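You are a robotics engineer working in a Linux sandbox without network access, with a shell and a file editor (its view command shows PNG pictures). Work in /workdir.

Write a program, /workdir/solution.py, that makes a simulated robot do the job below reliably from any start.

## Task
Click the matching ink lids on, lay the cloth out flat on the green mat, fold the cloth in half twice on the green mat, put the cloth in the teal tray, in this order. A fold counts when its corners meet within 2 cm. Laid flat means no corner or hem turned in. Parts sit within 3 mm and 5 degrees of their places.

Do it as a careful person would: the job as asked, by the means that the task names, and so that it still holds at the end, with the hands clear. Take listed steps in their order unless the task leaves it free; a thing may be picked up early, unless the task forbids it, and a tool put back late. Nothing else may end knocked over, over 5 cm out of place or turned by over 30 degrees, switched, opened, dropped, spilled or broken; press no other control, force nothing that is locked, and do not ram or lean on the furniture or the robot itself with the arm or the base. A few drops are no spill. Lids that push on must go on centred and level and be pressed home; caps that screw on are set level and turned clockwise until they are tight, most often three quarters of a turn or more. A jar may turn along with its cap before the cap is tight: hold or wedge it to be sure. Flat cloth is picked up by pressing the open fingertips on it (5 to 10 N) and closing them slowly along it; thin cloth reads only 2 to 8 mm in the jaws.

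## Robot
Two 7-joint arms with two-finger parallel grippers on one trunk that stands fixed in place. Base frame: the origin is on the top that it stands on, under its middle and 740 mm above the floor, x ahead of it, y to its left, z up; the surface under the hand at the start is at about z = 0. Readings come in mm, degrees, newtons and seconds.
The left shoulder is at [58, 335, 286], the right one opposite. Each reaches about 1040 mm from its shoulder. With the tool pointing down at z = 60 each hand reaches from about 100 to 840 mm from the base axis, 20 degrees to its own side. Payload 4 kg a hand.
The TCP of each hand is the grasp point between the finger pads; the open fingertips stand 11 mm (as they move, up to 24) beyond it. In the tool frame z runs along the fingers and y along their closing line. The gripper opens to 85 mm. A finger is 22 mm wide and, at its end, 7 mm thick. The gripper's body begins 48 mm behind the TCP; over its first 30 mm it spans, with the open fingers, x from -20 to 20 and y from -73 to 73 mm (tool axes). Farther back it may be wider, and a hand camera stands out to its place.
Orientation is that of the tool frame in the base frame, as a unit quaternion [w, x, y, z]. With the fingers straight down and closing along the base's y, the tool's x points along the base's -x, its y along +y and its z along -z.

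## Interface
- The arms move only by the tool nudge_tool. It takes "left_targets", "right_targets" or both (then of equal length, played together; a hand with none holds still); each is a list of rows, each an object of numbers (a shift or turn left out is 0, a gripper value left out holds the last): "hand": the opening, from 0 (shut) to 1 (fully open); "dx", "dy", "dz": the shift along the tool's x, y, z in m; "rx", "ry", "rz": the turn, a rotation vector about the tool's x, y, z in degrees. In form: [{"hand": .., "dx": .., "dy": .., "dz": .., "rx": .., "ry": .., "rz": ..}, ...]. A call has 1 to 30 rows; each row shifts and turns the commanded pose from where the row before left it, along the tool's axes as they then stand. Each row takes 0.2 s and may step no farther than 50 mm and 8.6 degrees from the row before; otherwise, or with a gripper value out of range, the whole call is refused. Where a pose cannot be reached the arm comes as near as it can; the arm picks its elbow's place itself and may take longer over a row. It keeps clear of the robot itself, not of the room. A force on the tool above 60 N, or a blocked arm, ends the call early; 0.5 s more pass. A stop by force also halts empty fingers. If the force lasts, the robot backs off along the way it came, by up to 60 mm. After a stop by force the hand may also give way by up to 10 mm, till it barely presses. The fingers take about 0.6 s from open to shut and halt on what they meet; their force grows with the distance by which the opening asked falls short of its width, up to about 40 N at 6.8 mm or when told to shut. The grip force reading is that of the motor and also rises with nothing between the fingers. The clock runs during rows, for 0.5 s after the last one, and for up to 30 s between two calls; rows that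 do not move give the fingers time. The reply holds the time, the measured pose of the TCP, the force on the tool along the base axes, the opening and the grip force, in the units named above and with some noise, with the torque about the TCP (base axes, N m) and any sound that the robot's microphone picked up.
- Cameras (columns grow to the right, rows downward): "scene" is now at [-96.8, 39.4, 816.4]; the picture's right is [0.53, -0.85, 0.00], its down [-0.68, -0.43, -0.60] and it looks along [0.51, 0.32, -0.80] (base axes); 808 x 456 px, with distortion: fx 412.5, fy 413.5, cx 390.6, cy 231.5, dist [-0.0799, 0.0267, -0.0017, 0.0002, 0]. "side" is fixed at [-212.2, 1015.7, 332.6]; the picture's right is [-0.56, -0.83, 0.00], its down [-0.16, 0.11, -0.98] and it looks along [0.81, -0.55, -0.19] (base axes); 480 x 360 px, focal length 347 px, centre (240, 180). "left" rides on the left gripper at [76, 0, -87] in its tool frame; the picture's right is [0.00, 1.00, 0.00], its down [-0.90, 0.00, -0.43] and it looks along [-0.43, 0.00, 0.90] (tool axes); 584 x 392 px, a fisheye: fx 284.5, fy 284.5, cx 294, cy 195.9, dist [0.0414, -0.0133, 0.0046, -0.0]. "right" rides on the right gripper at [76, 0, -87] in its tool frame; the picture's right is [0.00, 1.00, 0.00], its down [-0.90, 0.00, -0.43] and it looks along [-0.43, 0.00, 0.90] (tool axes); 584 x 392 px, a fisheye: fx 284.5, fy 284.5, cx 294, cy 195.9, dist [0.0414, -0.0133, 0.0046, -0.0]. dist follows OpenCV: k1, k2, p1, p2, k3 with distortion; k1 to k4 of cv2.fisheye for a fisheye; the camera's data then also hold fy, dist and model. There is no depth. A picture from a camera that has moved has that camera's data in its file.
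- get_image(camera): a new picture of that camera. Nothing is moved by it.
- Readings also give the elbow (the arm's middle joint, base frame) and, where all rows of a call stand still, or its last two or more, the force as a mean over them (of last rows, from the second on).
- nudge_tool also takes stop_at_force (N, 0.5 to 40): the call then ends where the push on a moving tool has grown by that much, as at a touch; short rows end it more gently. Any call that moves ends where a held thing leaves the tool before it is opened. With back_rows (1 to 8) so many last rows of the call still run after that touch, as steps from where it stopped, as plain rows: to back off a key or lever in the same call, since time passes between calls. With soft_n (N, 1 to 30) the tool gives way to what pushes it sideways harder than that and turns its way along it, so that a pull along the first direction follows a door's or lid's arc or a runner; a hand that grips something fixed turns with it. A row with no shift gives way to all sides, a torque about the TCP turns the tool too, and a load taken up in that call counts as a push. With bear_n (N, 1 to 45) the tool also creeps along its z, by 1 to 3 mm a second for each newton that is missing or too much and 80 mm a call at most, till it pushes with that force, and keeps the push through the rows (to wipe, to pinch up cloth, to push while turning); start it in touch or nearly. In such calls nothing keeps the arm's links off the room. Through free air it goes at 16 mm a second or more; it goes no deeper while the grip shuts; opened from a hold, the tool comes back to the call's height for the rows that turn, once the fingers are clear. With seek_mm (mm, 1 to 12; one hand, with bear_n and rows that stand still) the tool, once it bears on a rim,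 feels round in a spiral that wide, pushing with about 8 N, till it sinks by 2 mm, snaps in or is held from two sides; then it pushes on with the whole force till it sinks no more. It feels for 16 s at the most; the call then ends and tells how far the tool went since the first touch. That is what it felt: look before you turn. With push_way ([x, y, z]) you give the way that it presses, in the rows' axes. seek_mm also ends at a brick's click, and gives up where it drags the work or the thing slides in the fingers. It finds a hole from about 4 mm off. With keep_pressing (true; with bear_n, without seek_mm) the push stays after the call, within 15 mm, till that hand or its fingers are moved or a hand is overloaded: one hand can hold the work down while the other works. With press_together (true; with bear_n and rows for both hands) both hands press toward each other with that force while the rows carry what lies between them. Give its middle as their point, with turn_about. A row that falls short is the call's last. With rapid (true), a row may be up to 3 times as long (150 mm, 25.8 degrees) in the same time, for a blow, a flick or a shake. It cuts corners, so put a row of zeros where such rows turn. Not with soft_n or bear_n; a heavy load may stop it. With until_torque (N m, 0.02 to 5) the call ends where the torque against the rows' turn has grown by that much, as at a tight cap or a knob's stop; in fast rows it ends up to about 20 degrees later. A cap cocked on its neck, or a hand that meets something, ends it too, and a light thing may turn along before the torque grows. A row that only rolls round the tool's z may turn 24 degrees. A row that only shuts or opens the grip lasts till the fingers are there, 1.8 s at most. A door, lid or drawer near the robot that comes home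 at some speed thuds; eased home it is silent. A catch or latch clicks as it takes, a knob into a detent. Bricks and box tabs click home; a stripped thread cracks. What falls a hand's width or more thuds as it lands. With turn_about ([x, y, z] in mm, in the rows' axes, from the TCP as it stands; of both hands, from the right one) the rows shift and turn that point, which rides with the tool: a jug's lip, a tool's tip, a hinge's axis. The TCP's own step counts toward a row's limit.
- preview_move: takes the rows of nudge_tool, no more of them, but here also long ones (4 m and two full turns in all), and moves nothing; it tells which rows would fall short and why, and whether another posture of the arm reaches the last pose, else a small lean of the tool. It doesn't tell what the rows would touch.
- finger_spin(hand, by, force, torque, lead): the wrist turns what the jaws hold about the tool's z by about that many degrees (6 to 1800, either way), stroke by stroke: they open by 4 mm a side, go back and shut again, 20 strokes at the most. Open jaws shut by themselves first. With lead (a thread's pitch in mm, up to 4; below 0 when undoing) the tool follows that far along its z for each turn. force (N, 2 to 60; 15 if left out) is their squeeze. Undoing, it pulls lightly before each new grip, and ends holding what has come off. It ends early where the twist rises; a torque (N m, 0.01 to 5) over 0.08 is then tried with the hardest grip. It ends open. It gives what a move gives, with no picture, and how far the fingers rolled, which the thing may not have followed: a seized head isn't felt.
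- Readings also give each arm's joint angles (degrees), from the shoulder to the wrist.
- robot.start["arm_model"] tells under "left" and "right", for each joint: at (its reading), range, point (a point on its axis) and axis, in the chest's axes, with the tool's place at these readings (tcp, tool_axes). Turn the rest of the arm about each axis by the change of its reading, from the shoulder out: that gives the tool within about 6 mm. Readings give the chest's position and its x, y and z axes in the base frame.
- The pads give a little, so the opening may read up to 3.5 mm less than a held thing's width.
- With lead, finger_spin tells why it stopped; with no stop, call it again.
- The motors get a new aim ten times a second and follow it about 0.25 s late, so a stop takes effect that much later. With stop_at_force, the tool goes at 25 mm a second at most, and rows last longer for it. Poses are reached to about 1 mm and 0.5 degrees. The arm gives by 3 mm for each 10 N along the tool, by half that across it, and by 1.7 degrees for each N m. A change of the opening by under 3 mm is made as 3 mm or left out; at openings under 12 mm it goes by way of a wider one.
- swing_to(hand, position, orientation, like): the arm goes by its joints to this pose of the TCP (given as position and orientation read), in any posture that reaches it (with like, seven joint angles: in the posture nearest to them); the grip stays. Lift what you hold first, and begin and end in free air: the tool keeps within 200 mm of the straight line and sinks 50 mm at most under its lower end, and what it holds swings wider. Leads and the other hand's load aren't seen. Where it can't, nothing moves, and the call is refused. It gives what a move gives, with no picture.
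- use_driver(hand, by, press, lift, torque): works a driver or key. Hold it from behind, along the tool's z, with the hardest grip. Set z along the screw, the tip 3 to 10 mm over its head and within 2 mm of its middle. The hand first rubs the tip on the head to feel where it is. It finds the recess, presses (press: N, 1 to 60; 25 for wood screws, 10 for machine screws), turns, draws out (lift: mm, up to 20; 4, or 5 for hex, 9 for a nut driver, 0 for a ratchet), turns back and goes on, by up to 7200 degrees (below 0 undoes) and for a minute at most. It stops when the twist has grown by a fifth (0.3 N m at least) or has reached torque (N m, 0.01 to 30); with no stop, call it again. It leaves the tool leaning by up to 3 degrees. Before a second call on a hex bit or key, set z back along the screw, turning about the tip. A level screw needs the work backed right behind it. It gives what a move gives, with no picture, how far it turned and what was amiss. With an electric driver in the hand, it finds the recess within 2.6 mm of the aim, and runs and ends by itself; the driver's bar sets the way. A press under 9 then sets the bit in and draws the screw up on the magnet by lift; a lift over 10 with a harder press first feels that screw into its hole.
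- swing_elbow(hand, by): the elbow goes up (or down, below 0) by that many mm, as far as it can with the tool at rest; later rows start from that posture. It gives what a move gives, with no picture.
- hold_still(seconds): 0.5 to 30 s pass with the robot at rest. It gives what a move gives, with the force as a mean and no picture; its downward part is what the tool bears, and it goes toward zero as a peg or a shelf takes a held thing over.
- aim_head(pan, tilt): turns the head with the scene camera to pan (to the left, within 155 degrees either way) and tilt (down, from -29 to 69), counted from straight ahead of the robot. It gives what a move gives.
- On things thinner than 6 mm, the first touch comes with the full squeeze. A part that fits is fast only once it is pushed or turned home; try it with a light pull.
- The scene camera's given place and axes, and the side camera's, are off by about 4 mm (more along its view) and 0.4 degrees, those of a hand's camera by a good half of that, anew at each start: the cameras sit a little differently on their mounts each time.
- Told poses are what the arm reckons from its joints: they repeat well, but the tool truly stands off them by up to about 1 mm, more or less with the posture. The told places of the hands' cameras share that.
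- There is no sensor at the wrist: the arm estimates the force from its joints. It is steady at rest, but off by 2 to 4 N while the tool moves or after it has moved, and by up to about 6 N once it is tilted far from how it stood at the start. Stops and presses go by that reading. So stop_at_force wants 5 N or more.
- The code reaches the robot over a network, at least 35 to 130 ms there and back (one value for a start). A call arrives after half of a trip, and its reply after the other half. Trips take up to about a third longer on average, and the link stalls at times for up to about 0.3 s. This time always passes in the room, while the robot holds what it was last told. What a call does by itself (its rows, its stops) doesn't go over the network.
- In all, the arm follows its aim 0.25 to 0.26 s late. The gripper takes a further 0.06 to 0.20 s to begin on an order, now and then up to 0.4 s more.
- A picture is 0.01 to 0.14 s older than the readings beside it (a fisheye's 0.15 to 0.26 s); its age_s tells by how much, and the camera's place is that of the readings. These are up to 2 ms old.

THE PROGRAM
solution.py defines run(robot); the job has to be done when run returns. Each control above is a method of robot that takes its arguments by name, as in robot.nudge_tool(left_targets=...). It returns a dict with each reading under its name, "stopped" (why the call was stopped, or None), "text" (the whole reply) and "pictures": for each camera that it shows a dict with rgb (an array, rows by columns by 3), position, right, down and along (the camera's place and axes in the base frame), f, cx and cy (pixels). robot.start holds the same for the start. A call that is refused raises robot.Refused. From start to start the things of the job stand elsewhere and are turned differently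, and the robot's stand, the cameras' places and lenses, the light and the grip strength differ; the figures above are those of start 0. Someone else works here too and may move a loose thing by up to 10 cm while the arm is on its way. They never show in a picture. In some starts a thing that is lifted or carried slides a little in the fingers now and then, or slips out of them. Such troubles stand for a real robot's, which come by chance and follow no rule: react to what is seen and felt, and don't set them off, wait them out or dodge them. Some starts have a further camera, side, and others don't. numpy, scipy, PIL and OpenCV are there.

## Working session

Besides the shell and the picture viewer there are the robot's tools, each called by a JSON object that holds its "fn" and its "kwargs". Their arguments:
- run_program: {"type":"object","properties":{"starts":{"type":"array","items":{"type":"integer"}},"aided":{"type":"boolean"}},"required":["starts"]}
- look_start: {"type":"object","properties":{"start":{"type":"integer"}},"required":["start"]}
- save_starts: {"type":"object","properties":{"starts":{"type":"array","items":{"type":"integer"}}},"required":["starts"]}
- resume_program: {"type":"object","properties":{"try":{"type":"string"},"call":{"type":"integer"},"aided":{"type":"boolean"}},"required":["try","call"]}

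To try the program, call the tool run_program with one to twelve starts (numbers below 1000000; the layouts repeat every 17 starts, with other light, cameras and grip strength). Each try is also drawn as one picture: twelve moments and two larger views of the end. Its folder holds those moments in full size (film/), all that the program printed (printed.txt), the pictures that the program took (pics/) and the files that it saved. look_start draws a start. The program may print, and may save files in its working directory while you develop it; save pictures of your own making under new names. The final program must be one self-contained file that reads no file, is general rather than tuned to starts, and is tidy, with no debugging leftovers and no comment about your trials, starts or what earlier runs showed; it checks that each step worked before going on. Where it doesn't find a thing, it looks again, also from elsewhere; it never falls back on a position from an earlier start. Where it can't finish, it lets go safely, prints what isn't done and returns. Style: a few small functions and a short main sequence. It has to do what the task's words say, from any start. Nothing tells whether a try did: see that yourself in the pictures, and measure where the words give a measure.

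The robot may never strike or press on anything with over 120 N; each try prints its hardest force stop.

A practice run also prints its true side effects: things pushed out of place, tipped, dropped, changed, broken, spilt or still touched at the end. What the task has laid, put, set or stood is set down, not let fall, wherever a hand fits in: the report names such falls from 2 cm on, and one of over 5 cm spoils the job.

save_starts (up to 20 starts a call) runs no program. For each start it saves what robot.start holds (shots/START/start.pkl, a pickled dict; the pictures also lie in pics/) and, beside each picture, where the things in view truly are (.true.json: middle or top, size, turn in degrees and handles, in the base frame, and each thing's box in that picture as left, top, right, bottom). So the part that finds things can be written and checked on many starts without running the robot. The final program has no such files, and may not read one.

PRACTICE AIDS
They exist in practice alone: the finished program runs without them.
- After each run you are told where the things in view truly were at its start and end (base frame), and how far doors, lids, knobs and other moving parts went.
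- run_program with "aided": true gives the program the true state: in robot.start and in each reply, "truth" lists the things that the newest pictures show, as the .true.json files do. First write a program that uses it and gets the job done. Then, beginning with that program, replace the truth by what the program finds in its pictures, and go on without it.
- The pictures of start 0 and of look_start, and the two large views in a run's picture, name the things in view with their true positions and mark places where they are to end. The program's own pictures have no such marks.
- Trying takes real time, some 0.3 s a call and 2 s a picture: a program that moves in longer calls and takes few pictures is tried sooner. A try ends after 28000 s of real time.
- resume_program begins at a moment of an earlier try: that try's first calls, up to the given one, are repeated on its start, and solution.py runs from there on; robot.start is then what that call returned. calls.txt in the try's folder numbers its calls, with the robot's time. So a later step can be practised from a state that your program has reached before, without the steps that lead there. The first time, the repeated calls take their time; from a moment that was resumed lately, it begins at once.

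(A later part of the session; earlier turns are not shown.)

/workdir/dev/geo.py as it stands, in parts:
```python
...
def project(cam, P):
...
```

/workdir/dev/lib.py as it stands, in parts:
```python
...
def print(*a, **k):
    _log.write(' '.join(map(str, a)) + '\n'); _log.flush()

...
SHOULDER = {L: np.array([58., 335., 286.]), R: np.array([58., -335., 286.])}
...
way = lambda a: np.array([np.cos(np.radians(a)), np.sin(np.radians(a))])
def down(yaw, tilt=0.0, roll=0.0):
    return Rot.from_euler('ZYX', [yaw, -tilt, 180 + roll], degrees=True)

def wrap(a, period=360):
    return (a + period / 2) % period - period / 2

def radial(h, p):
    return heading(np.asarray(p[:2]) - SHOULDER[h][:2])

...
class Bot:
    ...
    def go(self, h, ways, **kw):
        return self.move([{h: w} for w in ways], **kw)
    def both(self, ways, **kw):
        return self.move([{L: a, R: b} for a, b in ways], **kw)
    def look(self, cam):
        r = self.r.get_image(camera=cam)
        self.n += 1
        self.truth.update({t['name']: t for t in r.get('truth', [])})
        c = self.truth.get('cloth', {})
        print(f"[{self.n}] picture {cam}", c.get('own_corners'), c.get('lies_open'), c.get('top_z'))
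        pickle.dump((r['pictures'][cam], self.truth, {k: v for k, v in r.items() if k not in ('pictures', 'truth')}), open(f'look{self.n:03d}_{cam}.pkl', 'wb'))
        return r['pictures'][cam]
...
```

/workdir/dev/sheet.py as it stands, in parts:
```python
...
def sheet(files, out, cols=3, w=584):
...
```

```bash
cd /workdir; cat dev/geo.py dev/top.py dev/sheet.py dev/lastlooks.sh; cat shots/0/pics/*scene*.true.json | head -150
```

```text
import numpy as np, cv2
def project(cam, P):
    P=np.asarray(P,float); d=P-np.asarray(cam['position'])
    x,y,z=d@np.asarray(cam['right']),d@np.asarray(cam['down']),d@np.asarray(cam['along'])
    k=cam.get('dist',[0]*5)
    if cam.get('model')=='fisheye':
        r=np.hypot(x,y)+1e-9; t=np.arctan2(r,z); t2=t*t
        s=t*(1+t2*(k[0]+t2*(k[1]+t2*(k[2]+t2*k[3]))))/r
        u,v=x*s,y*s
    else:
        x,y=x/z,y/z; r2=x*x+y*y; g=1+r2*(k[0]+r2*(k[1]+r2*k[4]))
        u=x*g+2*k[2]*x*y+k[3]*(r2+2*x*x); v=y*g+k[2]*(r2+2*y*y)+2*k[3]*x*y
    return np.stack([cam['cx']+cam['f']*u, cam['cy']+cam.get('fy',cam['f'])*v],-1)
def ortho(cam,x0,x1,y0,y1,z,res=1.0):
    # picture: x up, y left
    xs=np.arange(x1,x0,-res); ys=np.arange(y1,y0,-res)
    X,Y=np.meshgrid(xs,ys,indexing='ij')
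    uv=project(cam,np.stack([X,Y,np.full_like(X,z)],-1)).astype(np.float32)
    return cv2.remap(cam['rgb'],uv[...,0],uv[...,1],cv2.INTER_CUBIC)
import sys, glob, pickle, os, numpy as np, cv2
sys.path.insert(0,'/workdir/dev')
from geo import *
def top(f, half=220, res=0.8, c=None):
    cam,truth,_=pickle.load(open(f,'rb'))
    if c is None:
        if 'cloth' in truth: c=np.array(truth['cloth']['centre'][:2])
        else:
            p,a=np.array(cam['position']),np.array(cam['along']); c=(p-a*p[2]/a[2])[:2]
    n=int(2*half/res); g=(np.arange(n)-n/2)*res
    A,B=np.meshgrid(-g,-g,indexing='ij')
    P=np.stack([c[0]+(A-B)*.7071,c[1]+(A+B)*.7071,np.full_like(A,3)],-1)
    uv=project(cam,P).astype(np.float32)
    im=cv2.remap(cam['rgb'],uv[...,0],uv[...,1],cv2.INTER_CUBIC)[:,:,::-1].copy()
    if 'cloth' in truth:
        for i,q in enumerate(truth['cloth']['own_corners']):
            o=np.array(cam['position']); q=np.array(q); q=o+(q-o)*(3-o[2])/(q[2]-o[2]+1e-6)
            d=q[:2]-c; a=(d[0]+d[1])*.7071; b=(d[1]-d[0])*.7071
            pt=(int(np.clip(n/2-b/res,-999,2999)),int(np.clip(n/2-a/res,-999,2999)))
            cv2.circle(im,pt,3,(0,0,255),-1); cv2.putText(im,str(i),(pt[0]+5,pt[1]),0,0.5,(0,0,255),1)
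        lab=f"{os.path.basename(f)[4:-4]} open {truth['cloth']['lies_open']} top {truth['cloth']['top_z']}"
    else: lab=os.path.basename(f)[4:-4]
    lab=f.split('/')[-2]+' '+lab
    cv2.putText(im,lab,(4,16),0,0.5,(0,0,0),3); cv2.putText(im,lab,(4,16),0,0.5,(0,255,255),1)
    return im
if __name__=='__main__':
    files=[f for p in sys.argv[1].split(',') for f in sorted(glob.glob(p))]
    cols=int(sys.argv[2]) if len(sys.argv)>2 else 3
    res=float(sys.argv[3]) if len(sys.argv)>3 else 0.9
    ims=[top(f,res=res) for f in files]
    cols=min(cols,len(ims))
    while len(ims)%cols: ims.append(ims[0]*0)
    cv2.imwrite('/tmp/a.png',np.vstack([np.hstack(ims[i:i+cols]) for i in range(0,len(ims),cols)]))
import sys, glob, cv2, numpy as np, os
def sheet(files, out, cols=3, w=584):
    ims=[]
    for f in files:
        im=cv2.imread(f); h=int(im.shape[0]*w/im.shape[1]); im=cv2.resize(im,(w,h),interpolation=cv2.INTER_AREA if w<im.shape[1] else cv2.INTER_CUBIC)
        lab=os.path.basename(f)[:-4]
        cv2.putText(im,lab,(4,16),0,0.55,(0,0,0),3); cv2.putText(im,lab,(4,16),0,0.55,(0,255,255),1)
        ims.append(im)
    H=max(i.shape[0] for i in ims)
    ims=[cv2.copyMakeBorder(i,0,H-i.shape[0],0,0,0) for i in ims]
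    while len(ims)%cols: ims.append(ims[0]*0)
    cv2.imwrite(out,np.vstack([np.hstack(ims[i:i+cols]) for i in range(0,len(ims),cols)]))
if __name__=='__main__':
    pat=sys.argv[1]
    files=[f for p in pat.split(',') for f in sorted(glob.glob(p)) if '/000_' not in f]
    cols=int(sys.argv[2]) if len(sys.argv)>2 else 3
    w=int(sys.argv[3]) if len(sys.argv)>3 else 584
    if len(sys.argv)>4: files=files[int(sys.argv[4]):int(sys.argv[5])]
    sheet(files,'/tmp/a.png',cols,w); print(len(files))
#!/bin/bash
# usage: lastlooks.sh RUN k  -> comma list of the k-th last left look of each start
for d in runs/$1_*; do ls $d/look*left.pkl | tail -$2 | head -1; done | paste -sd,
{"time_s": 0.0, "things": [{"name": "ink pad block", "centre": [408.0, 327.0, 13.0], "size": [190.0, 56.0, 25.0], "yaw": -143.0, "tilt": 0, "foot_top_z": [0.0, 25.0], "box": [386, 205, 417, 273]}, {"name": "red ink pad lid", "centre": [235.0, 298.0, 8.0], "size": [39.0, 39.0, 16.0], "yaw": -52.0, "tilt": 0, "foot_top_z": [0.0, 16.0], "box": [361, 287, 381, 308]}, {"name": "green ink pad lid", "centre": [386.0, 438.0, 8.0], "size": [39.0, 39.0, 16.0], "yaw": -139.0, "tilt": 0, "foot_top_z": [0.0, 16.0], "box": [349, 215, 367, 232]}, {"name": "blue ink pad lid", "centre": [290.0, 369.0, 8.0], "size": [39.0, 39.0, 16.0], "yaw": 104.0, "tilt": 0, "foot_top_z": [0.0, 16.0], "box": [348, 254, 369, 275]}, {"name": "cloth", "centre": [532.0, 186.0, 18.0], "corners": [[415.0, 255.0, 1.0], [477.0, 78.0, 9.0], [547.0, 102.0, 13.0], [626.0, 283.0, 13.0]], "top_z": 55.0, "own_corners": [[568.0, 146.0, 3.0], [477.0, 78.0, 9.0], [415.0, 255.0, 1.0], [614.0, 254.0, 40.0]], "lies_open": 0.28, "box": [428, 182, 518, 263]}, {"name": "green mat", "top": [677.0, 500.0, 2.0], "size": [380.0, 360.0], "yaw": -135.0}, {"name": "cloth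 tray", "top": [847.0, 781.0, 4.0], "size": [204.0, 224.0], "yaw": -138.0}]}
```

View /workdir/start0/pics/000_scene.png

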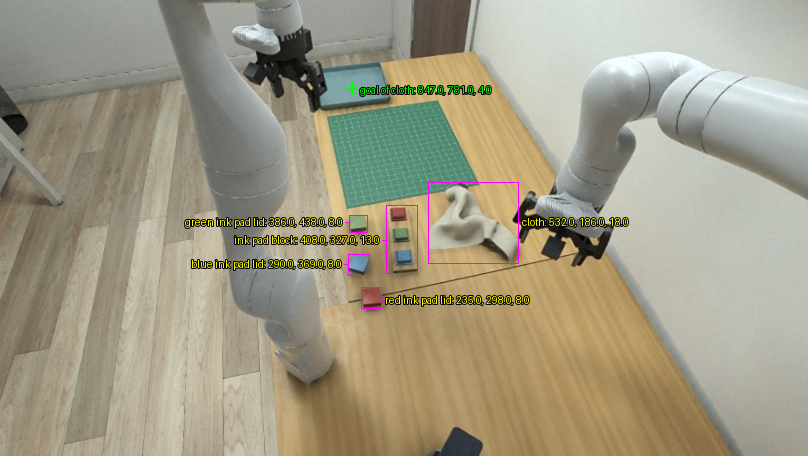

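```bash
cd /workdir; cat > dev/e3.py <<'EOF'

def run(robot):
    b = Bot(robot)
    T = dict(b.truth)
    blk = np.array(T['ink pad block']['centre'][:2]); by = T['ink pad block']['yaw']
    b.both([((440, 400, 300, 20, 0, 85), (330, -200, 240, 20, 0, 85))])
    b.look(L); b.look('scene')
    yaw = wrap(by, 180)
    for y in (yaw, yaw - 90):
        x0, y0 = blk - 25 * way(y)
        b.go(L, [(x0, y0, 90, y, 0, 85)])
        b.look(L)
    for c in ('red', 'green', 'blue'):
        t = T[c + ' ink pad lid']
        p = np.array(t['centre'][:2]); y = radial(L, p); y += wrap(t['yaw'] - y, 90)
        x0, y0 = p - 25 * way(y)
        b.go(L, [(x0, y0, 80, y, 0, 85)])
        b.look(L)
EOF
cat dev/lib.py dev/e3.py > solution.py
python3 - <<'EOF'
import json,glob
for s in range(17):
    f=glob.glob(f'/workdir/shots/{s}/pics/*scene*.true.json')[0]
    T={t['name']:t for t in json.load(open(f))['things']}
    print(s,[(n[:5],T[n]['centre'][:2],T[n]['yaw']) if n in T else (n,None) for n in ('ink pad block','red ink pad lid','green ink pad lid','blue ink pad lid')])
EOF
python3 dev/sheet.py 'shots/*/pics/*scene*.png' 3 600; python3 - <<'EOF'
import sys; sys.path.insert(0,'/workdir/dev')
import glob
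from sheet import sheet
sheet([glob.glob(f'/workdir/shots/{s}/pics/*scene*.png')[0] for s in range(1,17)],'/tmp/a.png',4,480)
EOF
```

```text
0 [('ink p', [408.0, 327.0], -143.0), ('red i', [235.0, 298.0], -52.0), ('green', [386.0, 438.0], -139.0), ('blue ', [290.0, 369.0], 104.0)]
1 [('ink p', [363.0, 317.0], 52.0), ('red i', [507.0, 352.0], 130.0), ('green', [449.0, 441.0], -60.0), ('blue ', [233.0, 311.0], -33.0)]
2 [('ink p', [448.0, 412.0], -151.0), ('red i', [294.0, 367.0], -138.0), ('green', [371.0, 479.0], 5.0), ('blue ', [190.0, 344.0], -15.0)]
3 [('ink p', [356.0, 371.0], -134.0), ('red i', [211.0, 338.0], -61.0), ('green', [330.0, 474.0], -105.0), ('blue ', [279.0, 420.0], 149.0)]
4 [('ink p', [404.0, 295.0], -137.0), ('red i', [287.0, 338.0], 115.0), ('green', [426.0, 419.0], -146.0), ('blue ', [328.0, 399.0], 117.0)]
5 [('ink p', [419.0, 309.0], -136.0), ('red i', [306.0, 335.0], 18.0), ('green', [405.0, 440.0], -148.0), ('blue ', [335.0, 404.0], 142.0)]
6 [('ink p', [422.0, 308.0], -132.0), ('red i', [294.0, 296.0], -1.0), ('green', [398.0, 469.0], -170.0), ('blue ', [345.0, 378.0], -127.0)]
7 [('ink p', [414.0, 316.0], 54.0), ('red i', [252.0, 330.0], 32.0), ('green', [414.0, 436.0], -145.0), ('blue ', [362.0, 386.0], -162.0)]
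8 [('ink p', [417.0, 302.0], -133.0), ('red i', [298.0, 323.0], 101.0), ('green', [417.0, 412.0], 107.0), ('blue ', [339.0, 392.0], -154.0)]
9 [('ink p', [502.0, 384.0], -114.0), ('red i', [327.0, 316.0], -136.0), ('green', [408.0, 451.0], 137.0), ('blue ', [285.0, 251.0], -65.0)]
10 [('ink p', [513.0, 379.0], -152.0), ('red i', [368.0, 305.0], -86.0), ('green', [391.0, 399.0], -25.0), ('blue ', [271.0, 349.0], 145.0)]
11 [('ink p', [373.0, 261.0], -135.0), ('red i', [254.0, 317.0], 170.0), ('green', [352.0, 401.0], -54.0), ('blue ', [328.0, 337.0], -130.0)]
12 [('ink p', [397.0, 331.0], -140.0), ('red i', [277.0, 320.0], -37.0), ('green', [404.0, 449.0], 46.0), ('blue ', [323.0, 391.0], -116.0)]
13 [('ink p', [385.0, 306.0], -141.0), ('red i', [287.0, 339.0], -144.0), ('green', [400.0, 450.0], -148.0), ('blue ', [337.0, 394.0], 126.0)]
14 [('ink p', [311.0, 273.0], 50.0), ('red i', [243.0, 337.0], -35.0), ('green', [328.0, 430.0], -135.0), ('blue ', [281.0, 387.0], -133.0)]
15 [('ink p', [379.0, 293.0], -131.0), ('red i', [241.0, 335.0], 48.0), ('green', [345.0, 403.0], 50.0), ('blue ', [246.0, 223.0], 37.0)]
16 [('ink p', [407.0, 379.0], -131.0), ('red i', [226.0, 326.0], 40.0), ('green', [372.0, 494.0], -165.0), ('blue ', [287.0, 415.0], 7.0)]Traceback (most recent call last):
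  File "/workdir/dev/sheet.py", line 19, in <module>
    sheet(files,'/tmp/a.png',cols,w); print(len(files))
    ~~~~~^^^^^^^^^^^^^^^^^^^^^^^^^^^
  File "/workdir/dev/sheet.py", line 9, in sheet
    H=max(i.shape[0] for i in ims)
ValueError: max() iterable argument is empty
```

View /tmp/a.png

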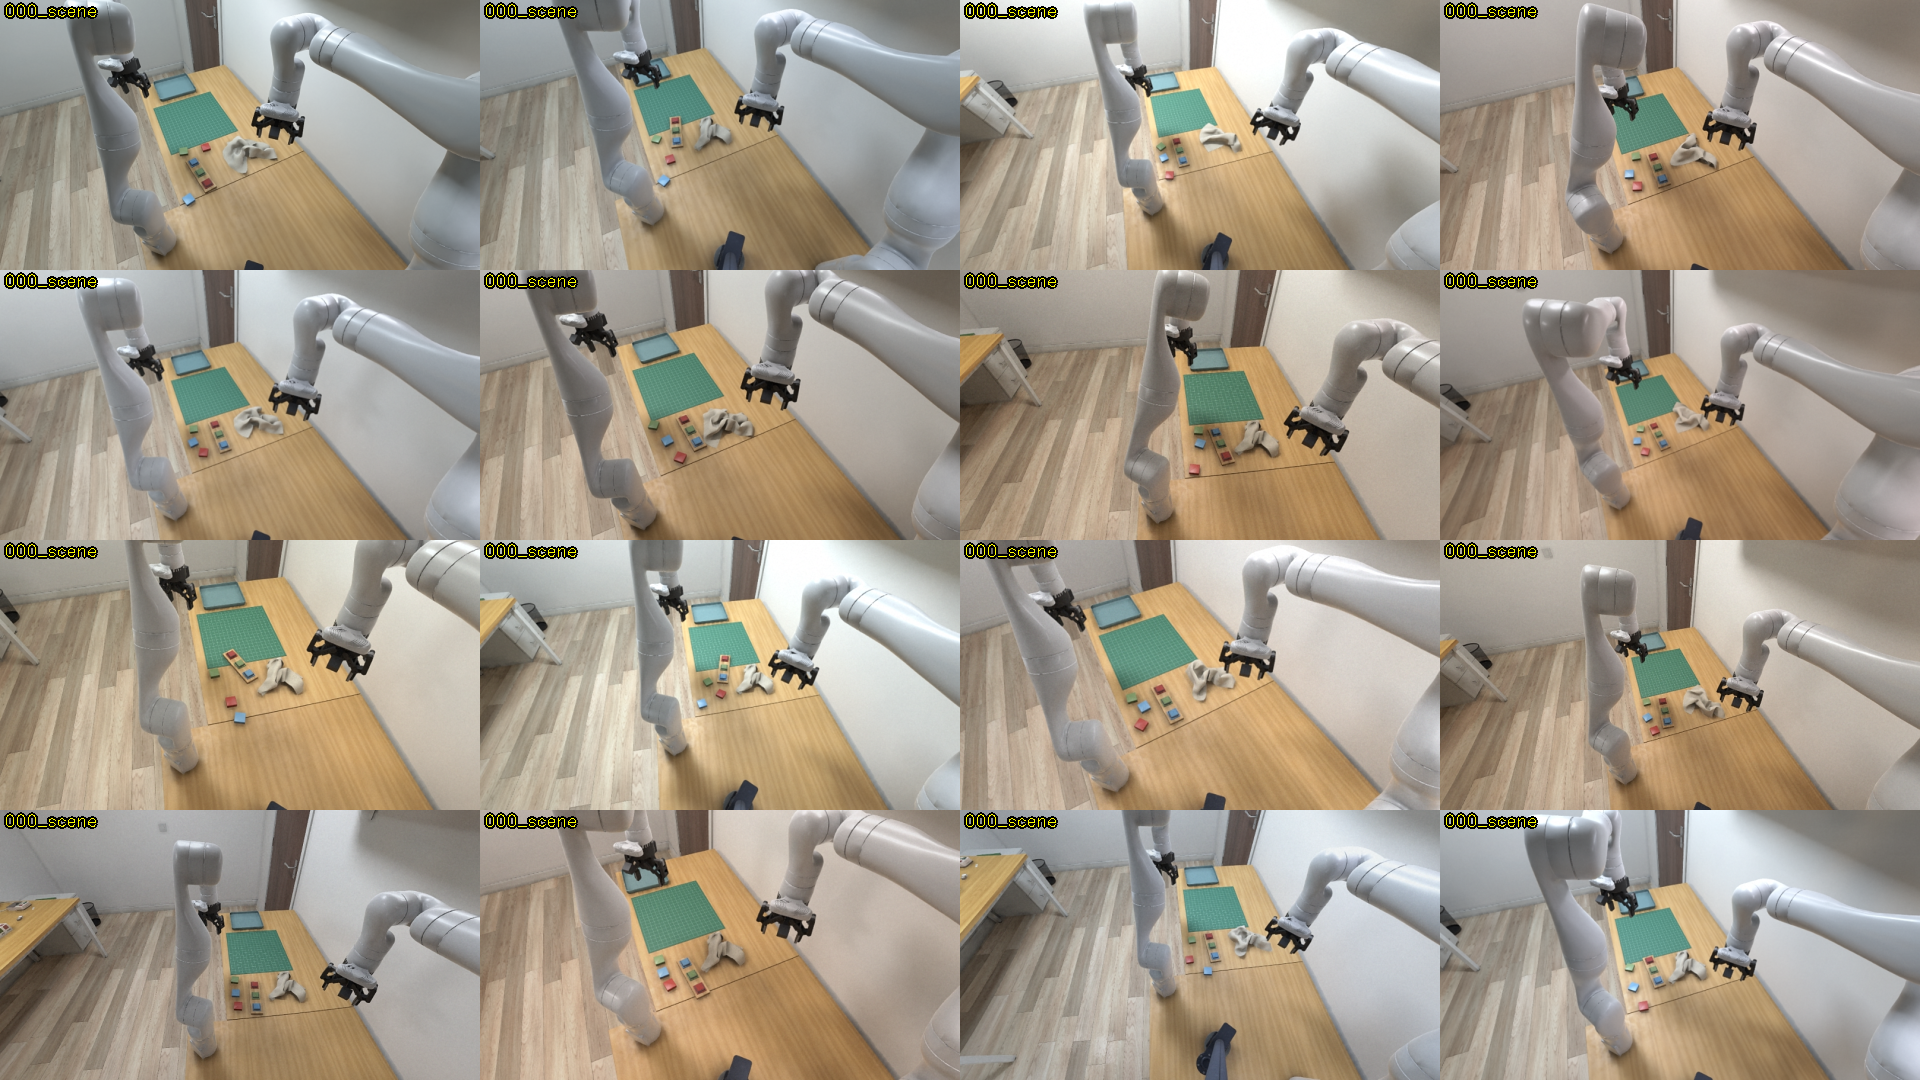

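```bash
cd /workdir; python3 - <<'EOF'
import pickle
s=pickle.load(open('shots/0/start.pkl','rb'))
import pprint; pprint.pprint(s['arm_model'],width=200)
for k in range(17):
    s=pickle.load(open(f'shots/{k}/start.pkl','rb'))
    print(k,s['left_position'],s['right_position'],s['chest position'],s['left_joint angles'],list(s['pictures']))
EOF
```

```text
{'left': {'at': [-16.71, 13.53, 24.1, 89.1, -5.61, 78.67, -138.81],
          'axis': [[0.0, 0.0, -1.0], [-0.2875, 0.9578, 0.0], [0.2241, 0.0673, 0.9722], [-0.6427, 0.7601, 0.0956], [0.736, 0.6473, -0.1984], [-0.6604, 0.7509, -0.0002], [-0.0014, -0.0015, -1.0]],
          'point': [[60.0, 330.0, -128.3], [58.5, 335.1, 0.0], [103.8, 355.4, 204.6], [155.0, 364.7, 408.5], [312.5, 494.8, 366.5], [390.6, 563.2, 345.5], [390.5, 562.8, 178.1]],
          'range': [[-175.0, 175.0], [-126.0, 126.0], [-175.0, 175.0], [2.0, 145.0], [-175.0, 175.0], [-117.0, 117.0], [-175.0, 175.0]],
          'slides': [False, False, False, False, False, False, False],
          'tcp': [390.3, 562.6, 36.0],
          'tool_axes': [[-1.0, -0.0025, 0.0014], [-0.0025, 1.0, -0.0015], [-0.0014, -0.0015, -1.0]]},
 'right': {'at': [46.98, 24.96, -0.79, 86.86, 0.33, 68.22, 132.17],
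           'axis': [[0.0, 0.0, 1.0], [-0.7312, 0.6822, 0.0], [-0.2878, -0.3085, -0.9066], [-0.7396, 0.673, 0.0058], [-0.6233, -0.6881, 0.3716], [-0.741, 0.6715, 0.0005], [0.0008, 0.0001, 1.0]],
           'point': [[60.0, -330.0, -128.3], [63.9, -333.7, 0.0], [129.1, -273.1, 190.8], [185.0, -203.9, 381.5], [310.2, -56.2, 304.1], [376.1, 16.8, 264.8], [375.8, 16.9, 97.3]],
           'range': [[-175.0, 175.0], [-126.0, 126.0], [-175.0, 175.0], [2.0, 145.0], [-175.0, 175.0], [-117.0, 117.0], [-175.0, 175.0]],
           'slides': [False, False, False, False, False, False, False],
           'tcp': [375.7, 16.9, -44.7],
           'tool_axes': [[-1.0, 0.0002, 0.0008], [0.0002, 1.0, -0.0001], [-0.0008, -0.0001, -1.0]]}}
0 [390.4, 562.7, 321.8] [375.7, 16.8, 241.1] [0.1, -0.1, 285.8] [-16.7, 13.5, 24.1, 89.1, -5.6, 78.7, -138.8] ['scene', 'right', 'left', 'side']
1 [447.2, 591.4, 320.4] [374.9, 36.5, 333.9] [-0.1, 0.1, 285.8] [-12.9, 23.2, 32.9, 77.7, -12.4, 82.7, -134.6] ['scene', 'right', 'left', 'side']
2 [443.0, 498.3, 285.2] [373.0, 42.5, 292.6] [0.0, -0.1, 285.7] [0.3, 17.5, 32.7, 92.1, -9.8, 73.2, -145.9] ['scene', 'right', 'left', 'side']
3 [423.0, 622.0, 257.9] [376.5, 5.2, 330.7] [-0.1, -0.0, 285.8] [-28.7, 23.8, 15.3, 86.0, -6.5, 71.1, -135.0] ['scene', 'right', 'left', 'side']
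4 [434.9, 451.8, 252.7] [374.2, 38.9, 330.3] [0.0, 0.1, 285.7] [28.2, 22.7, 64.5, 101.1, -21.8, 70.0, -137.8] ['scene', 'right', 'left', 'side']
5 [417.6, 611.6, 282.2] [375.5, 24.4, 336.6] [-0.0, -0.1, 285.6] [-23.4, 21.7, 21.9, 85.2, -8.2, 74.7, -133.9] ['scene', 'right', 'left', 'side']
6 [437.7, 632.8, 327.1] [374.6, 35.4, 344.7] [-0.1, 0.0, 285.7] [-25.4, 24.5, 22.0, 72.6, -9.0, 84.6, -133.5] ['scene', 'right', 'left', 'side']
7 [487.9, 590.1, 286.9] [373.7, 37.3, 313.6] [0.1, -0.0, 285.9] [-11.1, 29.3, 34.3, 75.2, -16.2, 80.4, -135.3] ['scene', 'right', 'left', 'side']
8 [417.2, 435.4, 325.8] [375.8, 19.9, 313.5] [0.0, -0.0, 285.8] [18.3, 9.8, 42.2, 94.4, -6.8, 78.2, -155.1] ['scene', 'right', 'left', 'side']
9 [441.7, 608.6, 279.3] [374.0, 41.0, 337.4] [-0.1, 0.1, 285.9] [-20.3, 24.4, 24.5, 82.1, -10.1, 75.6, -134.6] ['scene', 'right', 'left', 'side']
10 [442.3, 609.1, 290.8] [371.5, 58.4, 298.2] [0.2, 0.0, 285.9] [-20.6, 24.1, 24.1, 80.4, -9.8, 77.7, -135.1] ['scene', 'right', 'left', 'side']
11 [434.4, 628.1, 258.4] [376.1, 4.0, 278.6] [0.1, -0.1, 285.8] [-24.2, 25.9, 22.4, 83.5, -10.1, 72.6, -132.5] ['scene', 'right', 'left', 'side']
12 [441.1, 512.6, 271.4] [375.3, 23.8, 292.3] [0.1, -0.0, 285.8] [1.1, 19.2, 36.8, 93.2, -12.0, 71.5, -142.0] ['scene', 'right', 'left', 'side']
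13 [409.2, 602.3, 277.2] [376.9, 5.9, 320.2] [-0.1, -0.1, 285.9] [-23.6, 20.1, 20.6, 88.3, -7.3, 72.8, -134.8] ['scene', 'right', 'left', 'side']
14 [451.9, 478.3, 308.6] [376.6, 8.5, 309.6] [0.0, -0.0, 285.9] [5.7, 17.0, 36.2, 88.8, -10.2, 77.5, -148.6] ['scene', 'right', 'left', 'side']
15 [419.2, 624.6, 260.5] [375.9, 15.2, 286.8] [0.1, -0.1, 285.9] [-30.0, 23.5, 14.2, 85.9, -5.9, 71.4, -135.1] ['scene', 'right', 'left', 'side']
16 [395.3, 486.6, 342.1] [373.9, 43.2, 241.7] [-0.1, 0.0, 285.9] [11.9, 9.2, 44.5, 92.2, -6.6, 81.2, -146.7] ['scene', 'right', 'left', 'side']
```

```bash
cd /workdir; cat > dev/e3.py <<'EOF'

def wrist_gap(h, p):
    return np.linalg.norm(np.array(p[:3]) - 310 * down(p[3], p[4]).apply([0, 0, 1]) - SHOULDER[h])

def grasp(xy, z, yaws):
    best = None
    for y in yaws:
        for t in np.arange(-15, 40, 1.0):
            p = (*xy, z, y, t)
            wr = np.array(p[:3]) - 310 * down(y, t).apply([0, 0, 1])
            if 256 < wrist_gap(L, p) < 718 and abs(wrap(y - radial(L, wr))) < 165:
                c = abs(t) + 0.01 * abs(wrap(y - radial(L, wr)))
                if best is None or c < best[0]:
                    best = (c, p)
    return best[1]

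def run(robot):
    b = Bot(robot)
    T = dict(b.truth)
    blk = np.array(T['ink pad block']['centre'][:2]); by = T['ink pad block']['yaw']
    b.both([((440, 400, 300, 20, 0, 85), (330, -200, 240, 20, 0, 85))])
    b.look(L); b.look('scene')
    yaw = wrap(by, 180)
    for s in (-60, 0, 60):
        p = grasp(blk + (s - 10) * way(yaw), 85, [yaw])
        b.go(L, [(*p, 85)])
        b.look(L)
    for c in ('red', 'green', 'blue'):
        t = T[c + ' ink pad lid']
        p = grasp(t['centre'][:2], 70, [t['yaw'] + 90 * i for i in range(4)])
        print('GRASP', np.round(p))
        b.go(L, [(*b.cmd[L][:2], 120, *b.cmd[L][3:5], 85), (*p[:2], 120, *p[3:], 85), (*p, 85)])
        b.look(L)
        print(b.last['left_joint angles'])
EOF
cat dev/lib.py dev/e3.py > solution.py
```

```text
(no output)
```

{"fn": "run_program", "kwargs": {"starts": [1,2,3,9,10,14,15,6], "aided": true}}

```text
start 1: the program ran to its end; ended at 19 s after 15 calls; force stops 0; side effects: none; picture: runs/009_start1/film.png
truly, at the start (base frame, mm): ink pad block middle [363.0, 317.0, 13.0], turned 52.0 degrees; red ink pad lid middle [507.0, 352.0, 8.0], turned 130.0 degrees; green ink pad lid middle [449.0, 441.0, 9.0], turned -60.0 degrees; blue ink pad lid middle [233.0, 311.0, 8.0], turned -33.0 degrees; cloth middle [550.0, 144.0, 18.0], its own corners [[617.0, 91.0, 1.0], [548.0, 20.0, 1.0], [426.0, 128.0, 15.0], [573.0, 268.0, 2.0]], 36% lying open; green mat top [677.0, 500.0, 2.0], turned -135.0 degrees; cloth tray top [901.0, 737.0, 4.0], turned -135.0 degrees
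truly, at the end (base frame, mm): ink pad block middle [363.0, 317.0, 13.0], turned 52.0 degrees; red ink pad lid middle [507.0, 352.0, 8.0], turned 130.0 degrees; green ink pad lid middle [449.0, 441.0, 9.0], turned -60.0 degrees; blue ink pad lid middle [233.0, 311.0, 8.0], turned -33.0 degrees; cloth middle [550.0, 144.0, 18.0], its own corners [[617.0, 91.0, 1.0], [548.0, 20.0, 1.0], [426.0, 128.0, 15.0], [573.0, 268.0, 2.0]], 36% lying open; green mat top [677.0, 500.0, 2.0], turned -135.0 degrees; cloth tray top [901.0, 737.0, 4.0], turned -135.0 degrees

start 2: the program ran to its end; ended at 19 s after 15 calls; force stops 0; side effects: none; picture: runs/009_start2/film.png
truly, at the start (base frame, mm): ink pad block middle [448.0, 412.0, 14.0], turned -151.0 degrees; red ink pad lid middle [294.0, 367.0, 8.0], turned -138.0 degrees; green ink pad lid middle [371.0, 479.0, 8.0], turned 5.0 degrees; blue ink pad lid middle [190.0, 344.0, 8.0], turned -15.0 degrees; cloth middle [503.0, 239.0, 19.0], its own corners [[552.0, 176.0, 1.0], [464.0, 150.0, 3.0], [380.0, 269.0, 22.0], [561.0, 263.0, 3.0]], 23% lying open; green mat top [641.0, 535.0, 2.0], turned -135.0 degrees; cloth tray top [830.0, 792.0, 4.0], turned -133.0 degrees
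truly, at the end (base frame, mm): ink pad block middle [448.0, 412.0, 14.0], turned -151.0 degrees; red ink pad lid middle [294.0, 367.0, 8.0], turned -138.0 degrees; green ink pad lid middle [371.0, 479.0, 8.0], turned 5.0 degrees; blue ink pad lid middle [190.0, 344.0, 8.0], turned -15.0 degrees; cloth middle [503.0, 239.0, 19.0], its own corners [[552.0, 176.0, 1.0], [464.0, 150.0, 3.0], [380.0, 269.0, 22.0], [561.0, 263.0, 3.0]], 23% lying open; green mat top [641.0, 535.0, 2.0], turned -135.0 degrees; cloth tray top [830.0, 792.0, 4.0], turned -133.0 degrees

start 3: the program ran to its end; ended at 26 s after 15 calls; force stops 0; side effects: none; picture: runs/009_start3/film.png
truly, at the start (base frame, mm): ink pad block middle [356.0, 371.0, 13.0], turned -134.0 degrees; red ink pad lid middle [211.0, 338.0, 8.0], turned -61.0 degrees; green ink pad lid middle [330.0, 474.0, 8.0], turned -105.0 degrees; blue ink pad lid middle [279.0, 420.0, 8.0], turned 149.0 degrees; cloth middle [541.0, 203.0, 19.0], its own corners [[579.0, 148.0, 1.0], [493.0, 109.0, 1.0], [429.0, 236.0, 1.0], [623.0, 327.0, 4.0]], 33% lying open; green mat top [641.0, 535.0, 2.0], turned -135.0 degrees; cloth tray top [822.0, 819.0, 4.0], turned -135.0 degrees
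truly, at the end (base frame, mm): ink pad block middle [356.0, 371.0, 13.0], turned -134.0 degrees; red ink pad lid middle [211.0, 338.0, 8.0], turned -61.0 degrees; green ink pad lid middle [330.0, 474.0, 8.0], turned -105.0 degrees; blue ink pad lid middle [279.0, 420.0, 8.0], turned 149.0 degrees; cloth middle [541.0, 203.0, 19.0], its own corners [[579.0, 148.0, 1.0], [493.0, 109.0, 1.0], [429.0, 236.0, 1.0], [623.0, 327.0, 4.0]], 33% lying open; green mat top [641.0, 535.0, 2.0], turned -135.0 degrees; cloth tray top [822.0, 819.0, 4.0], turned -135.0 degrees

start 9: the program ran to its end; ended at 22 s after 15 calls; force stops 0; side effects: none; picture: runs/009_start9/film.png
truly, at the start (base frame, mm): ink pad block middle [502.0, 384.0, 14.0], turned -114.0 degrees; red ink pad lid middle [327.0, 316.0, 8.0], turned -136.0 degrees; green ink pad lid middle [408.0, 451.0, 8.0], turned 137.0 degrees; blue ink pad lid middle [285.0, 251.0, 8.0], turned -65.0 degrees; cloth middle [538.0, 204.0, 19.0], its own corners [[587.0, 141.0, 1.0], [499.0, 115.0, 3.0], [416.0, 234.0, 22.0], [596.0, 227.0, 3.0]], 23% lying open; green mat top [677.0, 500.0, 2.0], turned -135.0 degrees; cloth tray top [885.0, 737.0, 4.0], turned -135.0 degrees
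truly, at the end (base frame, mm): ink pad block middle [502.0, 384.0, 14.0], turned -114.0 degrees; red ink pad lid middle [327.0, 316.0, 8.0], turned -136.0 degrees; green ink pad lid middle [408.0, 451.0, 8.0], turned 137.0 degrees; blue ink pad lid middle [285.0, 251.0, 8.0], turned -65.0 degrees; cloth middle [538.0, 204.0, 19.0], its own corners [[587.0, 141.0, 1.0], [499.0, 115.0, 3.0], [416.0, 234.0, 22.0], [596.0, 227.0, 3.0]], 23% lying open; green mat top [677.0, 500.0, 2.0], turned -135.0 degrees; cloth tray top [885.0, 737.0, 4.0], turned -135.0 degrees

start 10: the program ran to its end; ended at 16 s after 15 calls; force stops 0; side effects: none; picture: runs/009_start10/film.png
truly, at the start (base frame, mm): ink pad block middle [513.0, 379.0, 14.0], turned -152.0 degrees; red ink pad lid middle [368.0, 305.0, 8.0], turned -86.0 degrees; green ink pad lid middle [391.0, 399.0, 8.0], turned -25.0 degrees; blue ink pad lid middle [271.0, 349.0, 8.0], turned 145.0 degrees; cloth middle [538.0, 204.0, 19.0], its own corners [[587.0, 141.0, 1.0], [499.0, 115.0, 3.0], [416.0, 234.0, 22.0], [596.0, 227.0, 3.0]], 23% lying open; green mat top [677.0, 500.0, 2.0], turned -135.0 degrees; cloth tray top [885.0, 737.0, 4.0], turned -135.0 degrees
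truly, at the end (base frame, mm): ink pad block middle [513.0, 379.0, 14.0], turned -152.0 degrees; red ink pad lid middle [368.0, 305.0, 8.0], turned -86.0 degrees; green ink pad lid middle [391.0, 399.0, 8.0], turned -25.0 degrees; blue ink pad lid middle [271.0, 349.0, 8.0], turned 145.0 degrees; cloth middle [538.0, 204.0, 19.0], its own corners [[587.0, 141.0, 1.0], [499.0, 115.0, 3.0], [416.0, 234.0, 22.0], [596.0, 227.0, 3.0]], 23% lying open; green mat top [677.0, 500.0, 2.0], turned -135.0 degrees; cloth tray top [885.0, 737.0, 4.0], turned -135.0 degrees

start 14: the program ran to its end; ended at 21 s after 15 calls; force stops 0; side effects: none; picture: runs/009_start14/film.png
truly, at the start (base frame, mm): ink pad block middle [311.0, 273.0, 13.0], turned 50.0 degrees; red ink pad lid middle [243.0, 337.0, 8.0], turned -35.0 degrees; green ink pad lid middle [328.0, 430.0, 8.0], turned -135.0 degrees; blue ink pad lid middle [281.0, 387.0, 8.0], turned -133.0 degrees; cloth middle [468.0, 204.0, 19.0], its own corners [[517.0, 141.0, 1.0], [428.0, 115.0, 3.0], [345.0, 234.0, 22.0], [525.0, 227.0, 3.0]], 23% lying open; green mat top [606.0, 500.0, 2.0], turned -135.0 degrees; cloth tray top [783.0, 780.0, 4.0], turned -137.0 degrees
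truly, at the end (base frame, mm): ink pad block middle [311.0, 273.0, 13.0], turned 50.0 degrees; red ink pad lid middle [243.0, 337.0, 8.0], turned -35.0 degrees; green ink pad lid middle [328.0, 430.0, 8.0], turned -135.0 degrees; blue ink pad lid middle [281.0, 387.0, 8.0], turned -133.0 degrees; cloth middle [468.0, 204.0, 19.0], its own corners [[517.0, 141.0, 1.0], [428.0, 115.0, 3.0], [345.0, 234.0, 22.0], [525.0, 227.0, 3.0]], 23% lying open; green mat top [606.0, 500.0, 2.0], turned -135.0 degrees; cloth tray top [783.0, 780.0, 4.0], turned -137.0 degrees

start 15: the program ran to its end; ended at 22 s after 15 calls; force stops 0; side effects: none; picture: runs/009_start15/film.png
truly, at the start (base frame, mm): ink pad block middle [379.0, 293.0, 13.0], turned -131.0 degrees; red ink pad lid middle [241.0, 335.0, 8.0], turned 48.0 degrees; green ink pad lid middle [345.0, 403.0, 8.0], turned 50.0 degrees; blue ink pad lid middle [246.0, 223.0, 8.0], turned 37.0 degrees; cloth middle [546.0, 151.0, 19.0], its own corners [[620.0, 107.0, 1.0], [564.0, 18.0, 1.0], [423.0, 131.0, 24.0], [556.0, 275.0, 2.0]], 32% lying open; green mat top [641.0, 464.0, 2.0], turned -135.0 degrees; cloth tray top [845.0, 718.0, 4.0], turned -133.0 degrees
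truly, at the end (base frame, mm): ink pad block middle [379.0, 293.0, 13.0], turned -131.0 degrees; red ink pad lid middle [241.0, 335.0, 8.0], turned 48.0 degrees; green ink pad lid middle [345.0, 403.0, 8.0], turned 50.0 degrees; blue ink pad lid middle [246.0, 223.0, 8.0], turned 37.0 degrees; cloth middle [546.0, 151.0, 19.0], its own corners [[620.0, 107.0, 1.0], [564.0, 18.0, 1.0], [423.0, 131.0, 24.0], [556.0, 275.0, 2.0]], 32% lying open; green mat top [641.0, 464.0, 2.0], turned -135.0 degrees; cloth tray top [845.0, 718.0, 4.0], turned -133.0 degrees

start 6: the program ran to its end; ended at 17 s after 15 calls; force stops 0; side effects: none; picture: runs/009_start6/film.png
truly, at the start (base frame, mm): ink pad block middle [422.0, 308.0, 13.0], turned -132.0 degrees; red ink pad lid middle [294.0, 296.0, 8.0], turned -1.0 degrees; green ink pad lid middle [398.0, 469.0, 8.0], turned -170.0 degrees; blue ink pad lid middle [345.0, 378.0, 8.0], turned -127.0 degrees; cloth middle [510.0, 174.0, 19.0], its own corners [[578.0, 130.0, 1.0], [493.0, 73.0, 1.0], [384.0, 180.0, 1.0], [574.0, 274.0, 2.0]], 32% lying open; green mat top [677.0, 500.0, 2.0], turned -135.0 degrees; cloth tray top [897.0, 734.0, 4.0], turned -132.0 degrees
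truly, at the end (base frame, mm): ink pad block middle [422.0, 308.0, 13.0], turned -132.0 degrees; red ink pad lid middle [294.0, 296.0, 8.0], turned -1.0 degrees; green ink pad lid middle [398.0, 469.0, 8.0], turned -170.0 degrees; blue ink pad lid middle [345.0, 378.0, 8.0], turned -127.0 degrees; cloth middle [510.0, 174.0, 19.0], its own corners [[578.0, 130.0, 1.0], [493.0, 73.0, 1.0], [384.0, 180.0, 1.0], [574.0, 274.0, 2.0]], 32% lying open; green mat top [677.0, 500.0, 2.0], turned -135.0 degrees; cloth tray top [897.0, 734.0, 4.0], turned -132.0 degrees
```

```bash
cd /workdir; python3 dev/sheet.py 'runs/009_start2/pics/*.png' 3 640; ls runs/009_start2/pics; cat runs/009_start2/log.txt | cut -c1-200
```

```text
8
000_left.json
000_left.png
000_right.json
000_right.png
000_scene.json
000_scene.png
000_side.json
000_side.png
002_left.json
002_left.png
003_scene.json
003_scene.png
005_left.json
005_left.png
007_left.json
007_left.png
009_left.json
009_left.png
012_left.json
012_left.png
014_left.json
014_left.png
017_left.json
017_left.png
[1] t=4.8 real=8 l n=21 p=[440.5, 399.9, 300.1, 19.8, 0.1, 0.1] F=[-2.2, -0.6, -1.6] w=85.3 gf=0.1 r n=21 p=[331.1, -200.2, 239.7, 20.0, -0.1, 0.0] F=[1.2, 1.5, 1.2] w=85.3 gf=0.0 
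[2] picture left [[552.0, 176.0, 1.0], [464.0, 150.0, 3.0], [380.0, 269.0, 22.0], [561.0, 263.0, 3.0]] 0.23 52.0
[3] picture scene [[552.0, 176.0, 1.0], [464.0, 150.0, 3.0], [380.0, 269.0, 22.0], [561.0, 263.0, 3.0]] 0.23 52.0
[4] t=6.7 real=3 l n=5 p=[386.9, 378.4, 84.9, 29.0, -0.3, 0.3] F=[-0.6, -0.4, 0.9] w=85.3 gf=0.0 
[5] picture left [[552.0, 176.0, 1.0], [464.0, 150.0, 3.0], [380.0, 269.0, 22.0], [561.0, 263.0, 3.0]] 0.23 52.0
[6] t=7.8 real=2 l n=2 p=[439.4, 407.4, 84.6, 29.0, -0.3, 0.3] F=[-1.2, -1.9, -1.1] w=85.3 gf=0.0 
[7] picture left [[552.0, 176.0, 1.0], [464.0, 150.0, 3.0], [380.0, 269.0, 22.0], [561.0, 263.0, 3.0]] 0.23 52.0
[8] t=9.0 real=2 l n=2 p=[491.9, 436.6, 84.7, 29.0, -0.3, 0.3] F=[-1.2, -2.5, -0.8] w=85.3 gf=0.0 
[9] picture left [[552.0, 176.0, 1.0], [464.0, 150.0, 3.0], [380.0, 269.0, 22.0], [561.0, 263.0, 3.0]] 0.23 52.0
GRASP [294. 367.  70.  42.   0.]
[10] t=11.4 real=5 l n=8 p=[293.9, 367.4, 70.0, 41.9, -0.2, 0.1] F=[-0.5, -1.5, 1.8] w=85.3 gf=0.0 
[11] picture left [[552.0, 176.0, 1.0], [464.0, 150.0, 3.0], [380.0, 269.0, 22.0], [561.0, 263.0, 3.0]] 0.23 52.0
[-4.8, 20.3, 5.7, 142.9, -6.7, 17.2, -25.4]
GRASP [371. 479.  70.   5.   0.]
[12] t=14.0 real=4 l n=9 p=[370.6, 479.3, 69.3, 5.2, -0.0, 0.0] F=[-1.3, 0.6, -1.3] w=85.3 gf=0.0 
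[13] picture left [[552.0, 176.0, 1.0], [464.0, 150.0, 3.0], [380.0, 269.0, 22.0], [561.0, 263.0, 3.0]] 0.23 52.0
[-27.1, 28.1, -1.7, 124.1, 1.8, 27.8, 19.0]
GRASP [190. 344.  70. 255.  35.]
[14] t=18.7 real=8 l n=19 p=[190.0, 344.4, 69.8, -105.1, 35.3, 0.1] F=[-1.1, -3.8, 0.2] w=85.3 gf=0.1 
[15] picture left [[552.0, 176.0, 1.0], [464.0, 150.0, 3.0], [380.0, 269.0, 22.0], [561.0, 263.0, 3.0]] 0.23 52.0
[-82.5, 46.7, -50.6, 140.9, 20.0, 36.6, 119.2]
```

View /tmp/a.png

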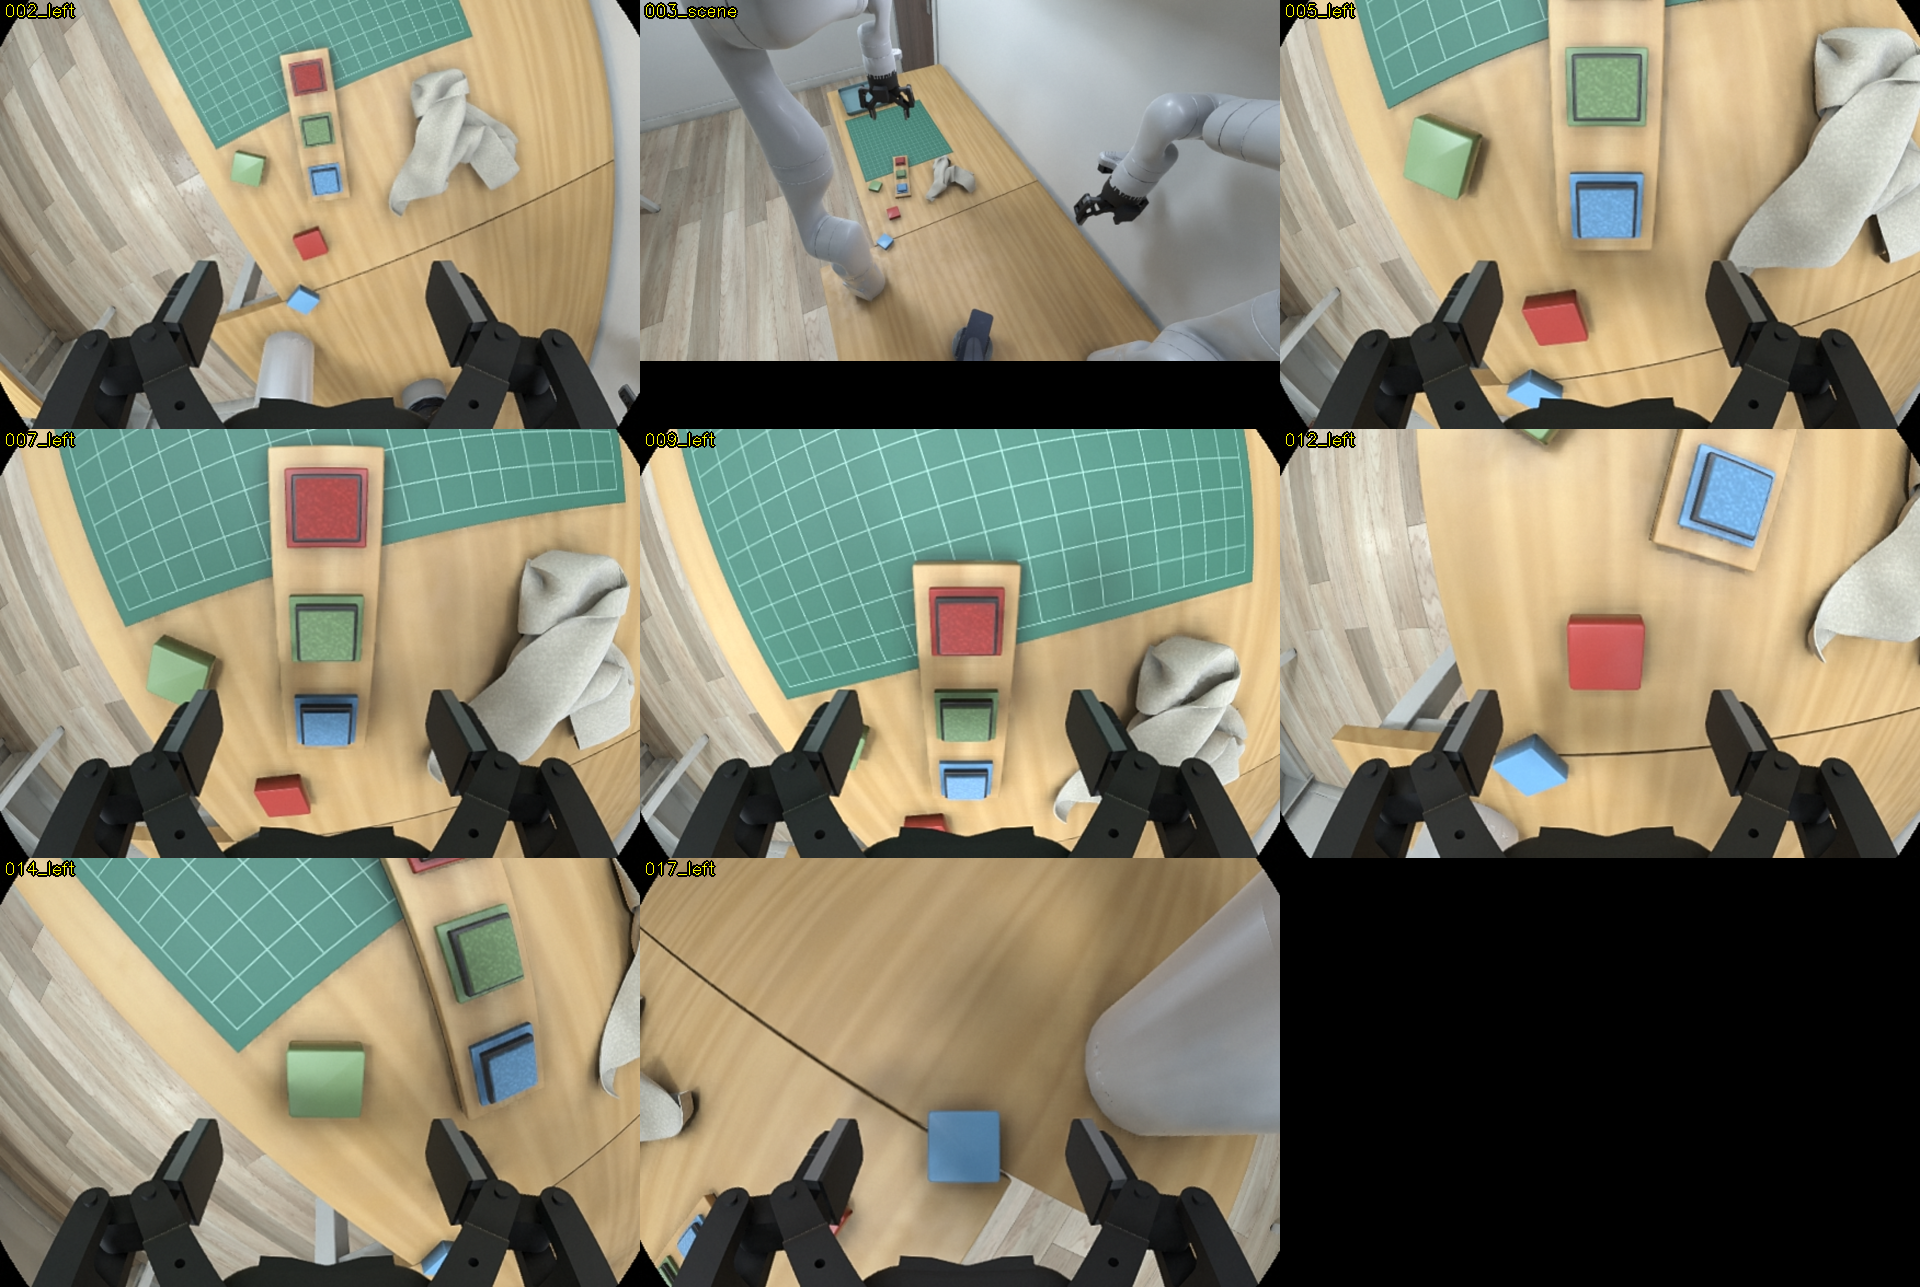

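```bash
cd /workdir; cat > dev/padgeo.py <<'EOF'
import sys,pickle,glob,numpy as np,cv2
sys.path.insert(0,'/workdir/dev')
from geo import *
way=lambda a: np.array([np.cos(np.radians(a)),np.sin(np.radians(a))])
rows=[]
for f in ['runs/009_start6/look005_left.pkl','runs/009_start6/look007_left.pkl','runs/009_start6/look009_left.pkl']:
    cam,T,_=pickle.load(open(f,'rb'))
    c=np.array(T['ink pad block']['centre'][:2]); y=T['ink pad block']['yaw']+180
    r=[]
    for z in (15,25):
        res=0.22
        A,B=np.meshgrid(np.arange(-100,100,res),np.arange(35,-35,-res))
        P=np.dstack([c+A[...,None]*way(y)+B[...,None]*way(y+90),np.full_like(A,z)])
        uv=project(cam,P).astype(np.float32)
        im=cv2.remap(cam['rgb'],uv[...,0],uv[...,1],cv2.INTER_CUBIC)[:,:,::-1].copy()
        for a in range(-100,100,10):
            x=int((a+100)/res); cv2.line(im,(x,0),(x,12),(0,0,0),1); cv2.putText(im,str(a),(x-10,25),0,0.35,(0,0,0),1)
        for bb in range(-30,31,10):
            x=int((35-bb)/res); cv2.line(im,(0,x),(12,x),(0,0,0),1)
        r.append(im)
    rows.append(np.hstack(r))
cv2.imwrite('/tmp/a.png',np.vstack(rows))
EOF
python3 dev/padgeo.py
```

```text
(no output)
```

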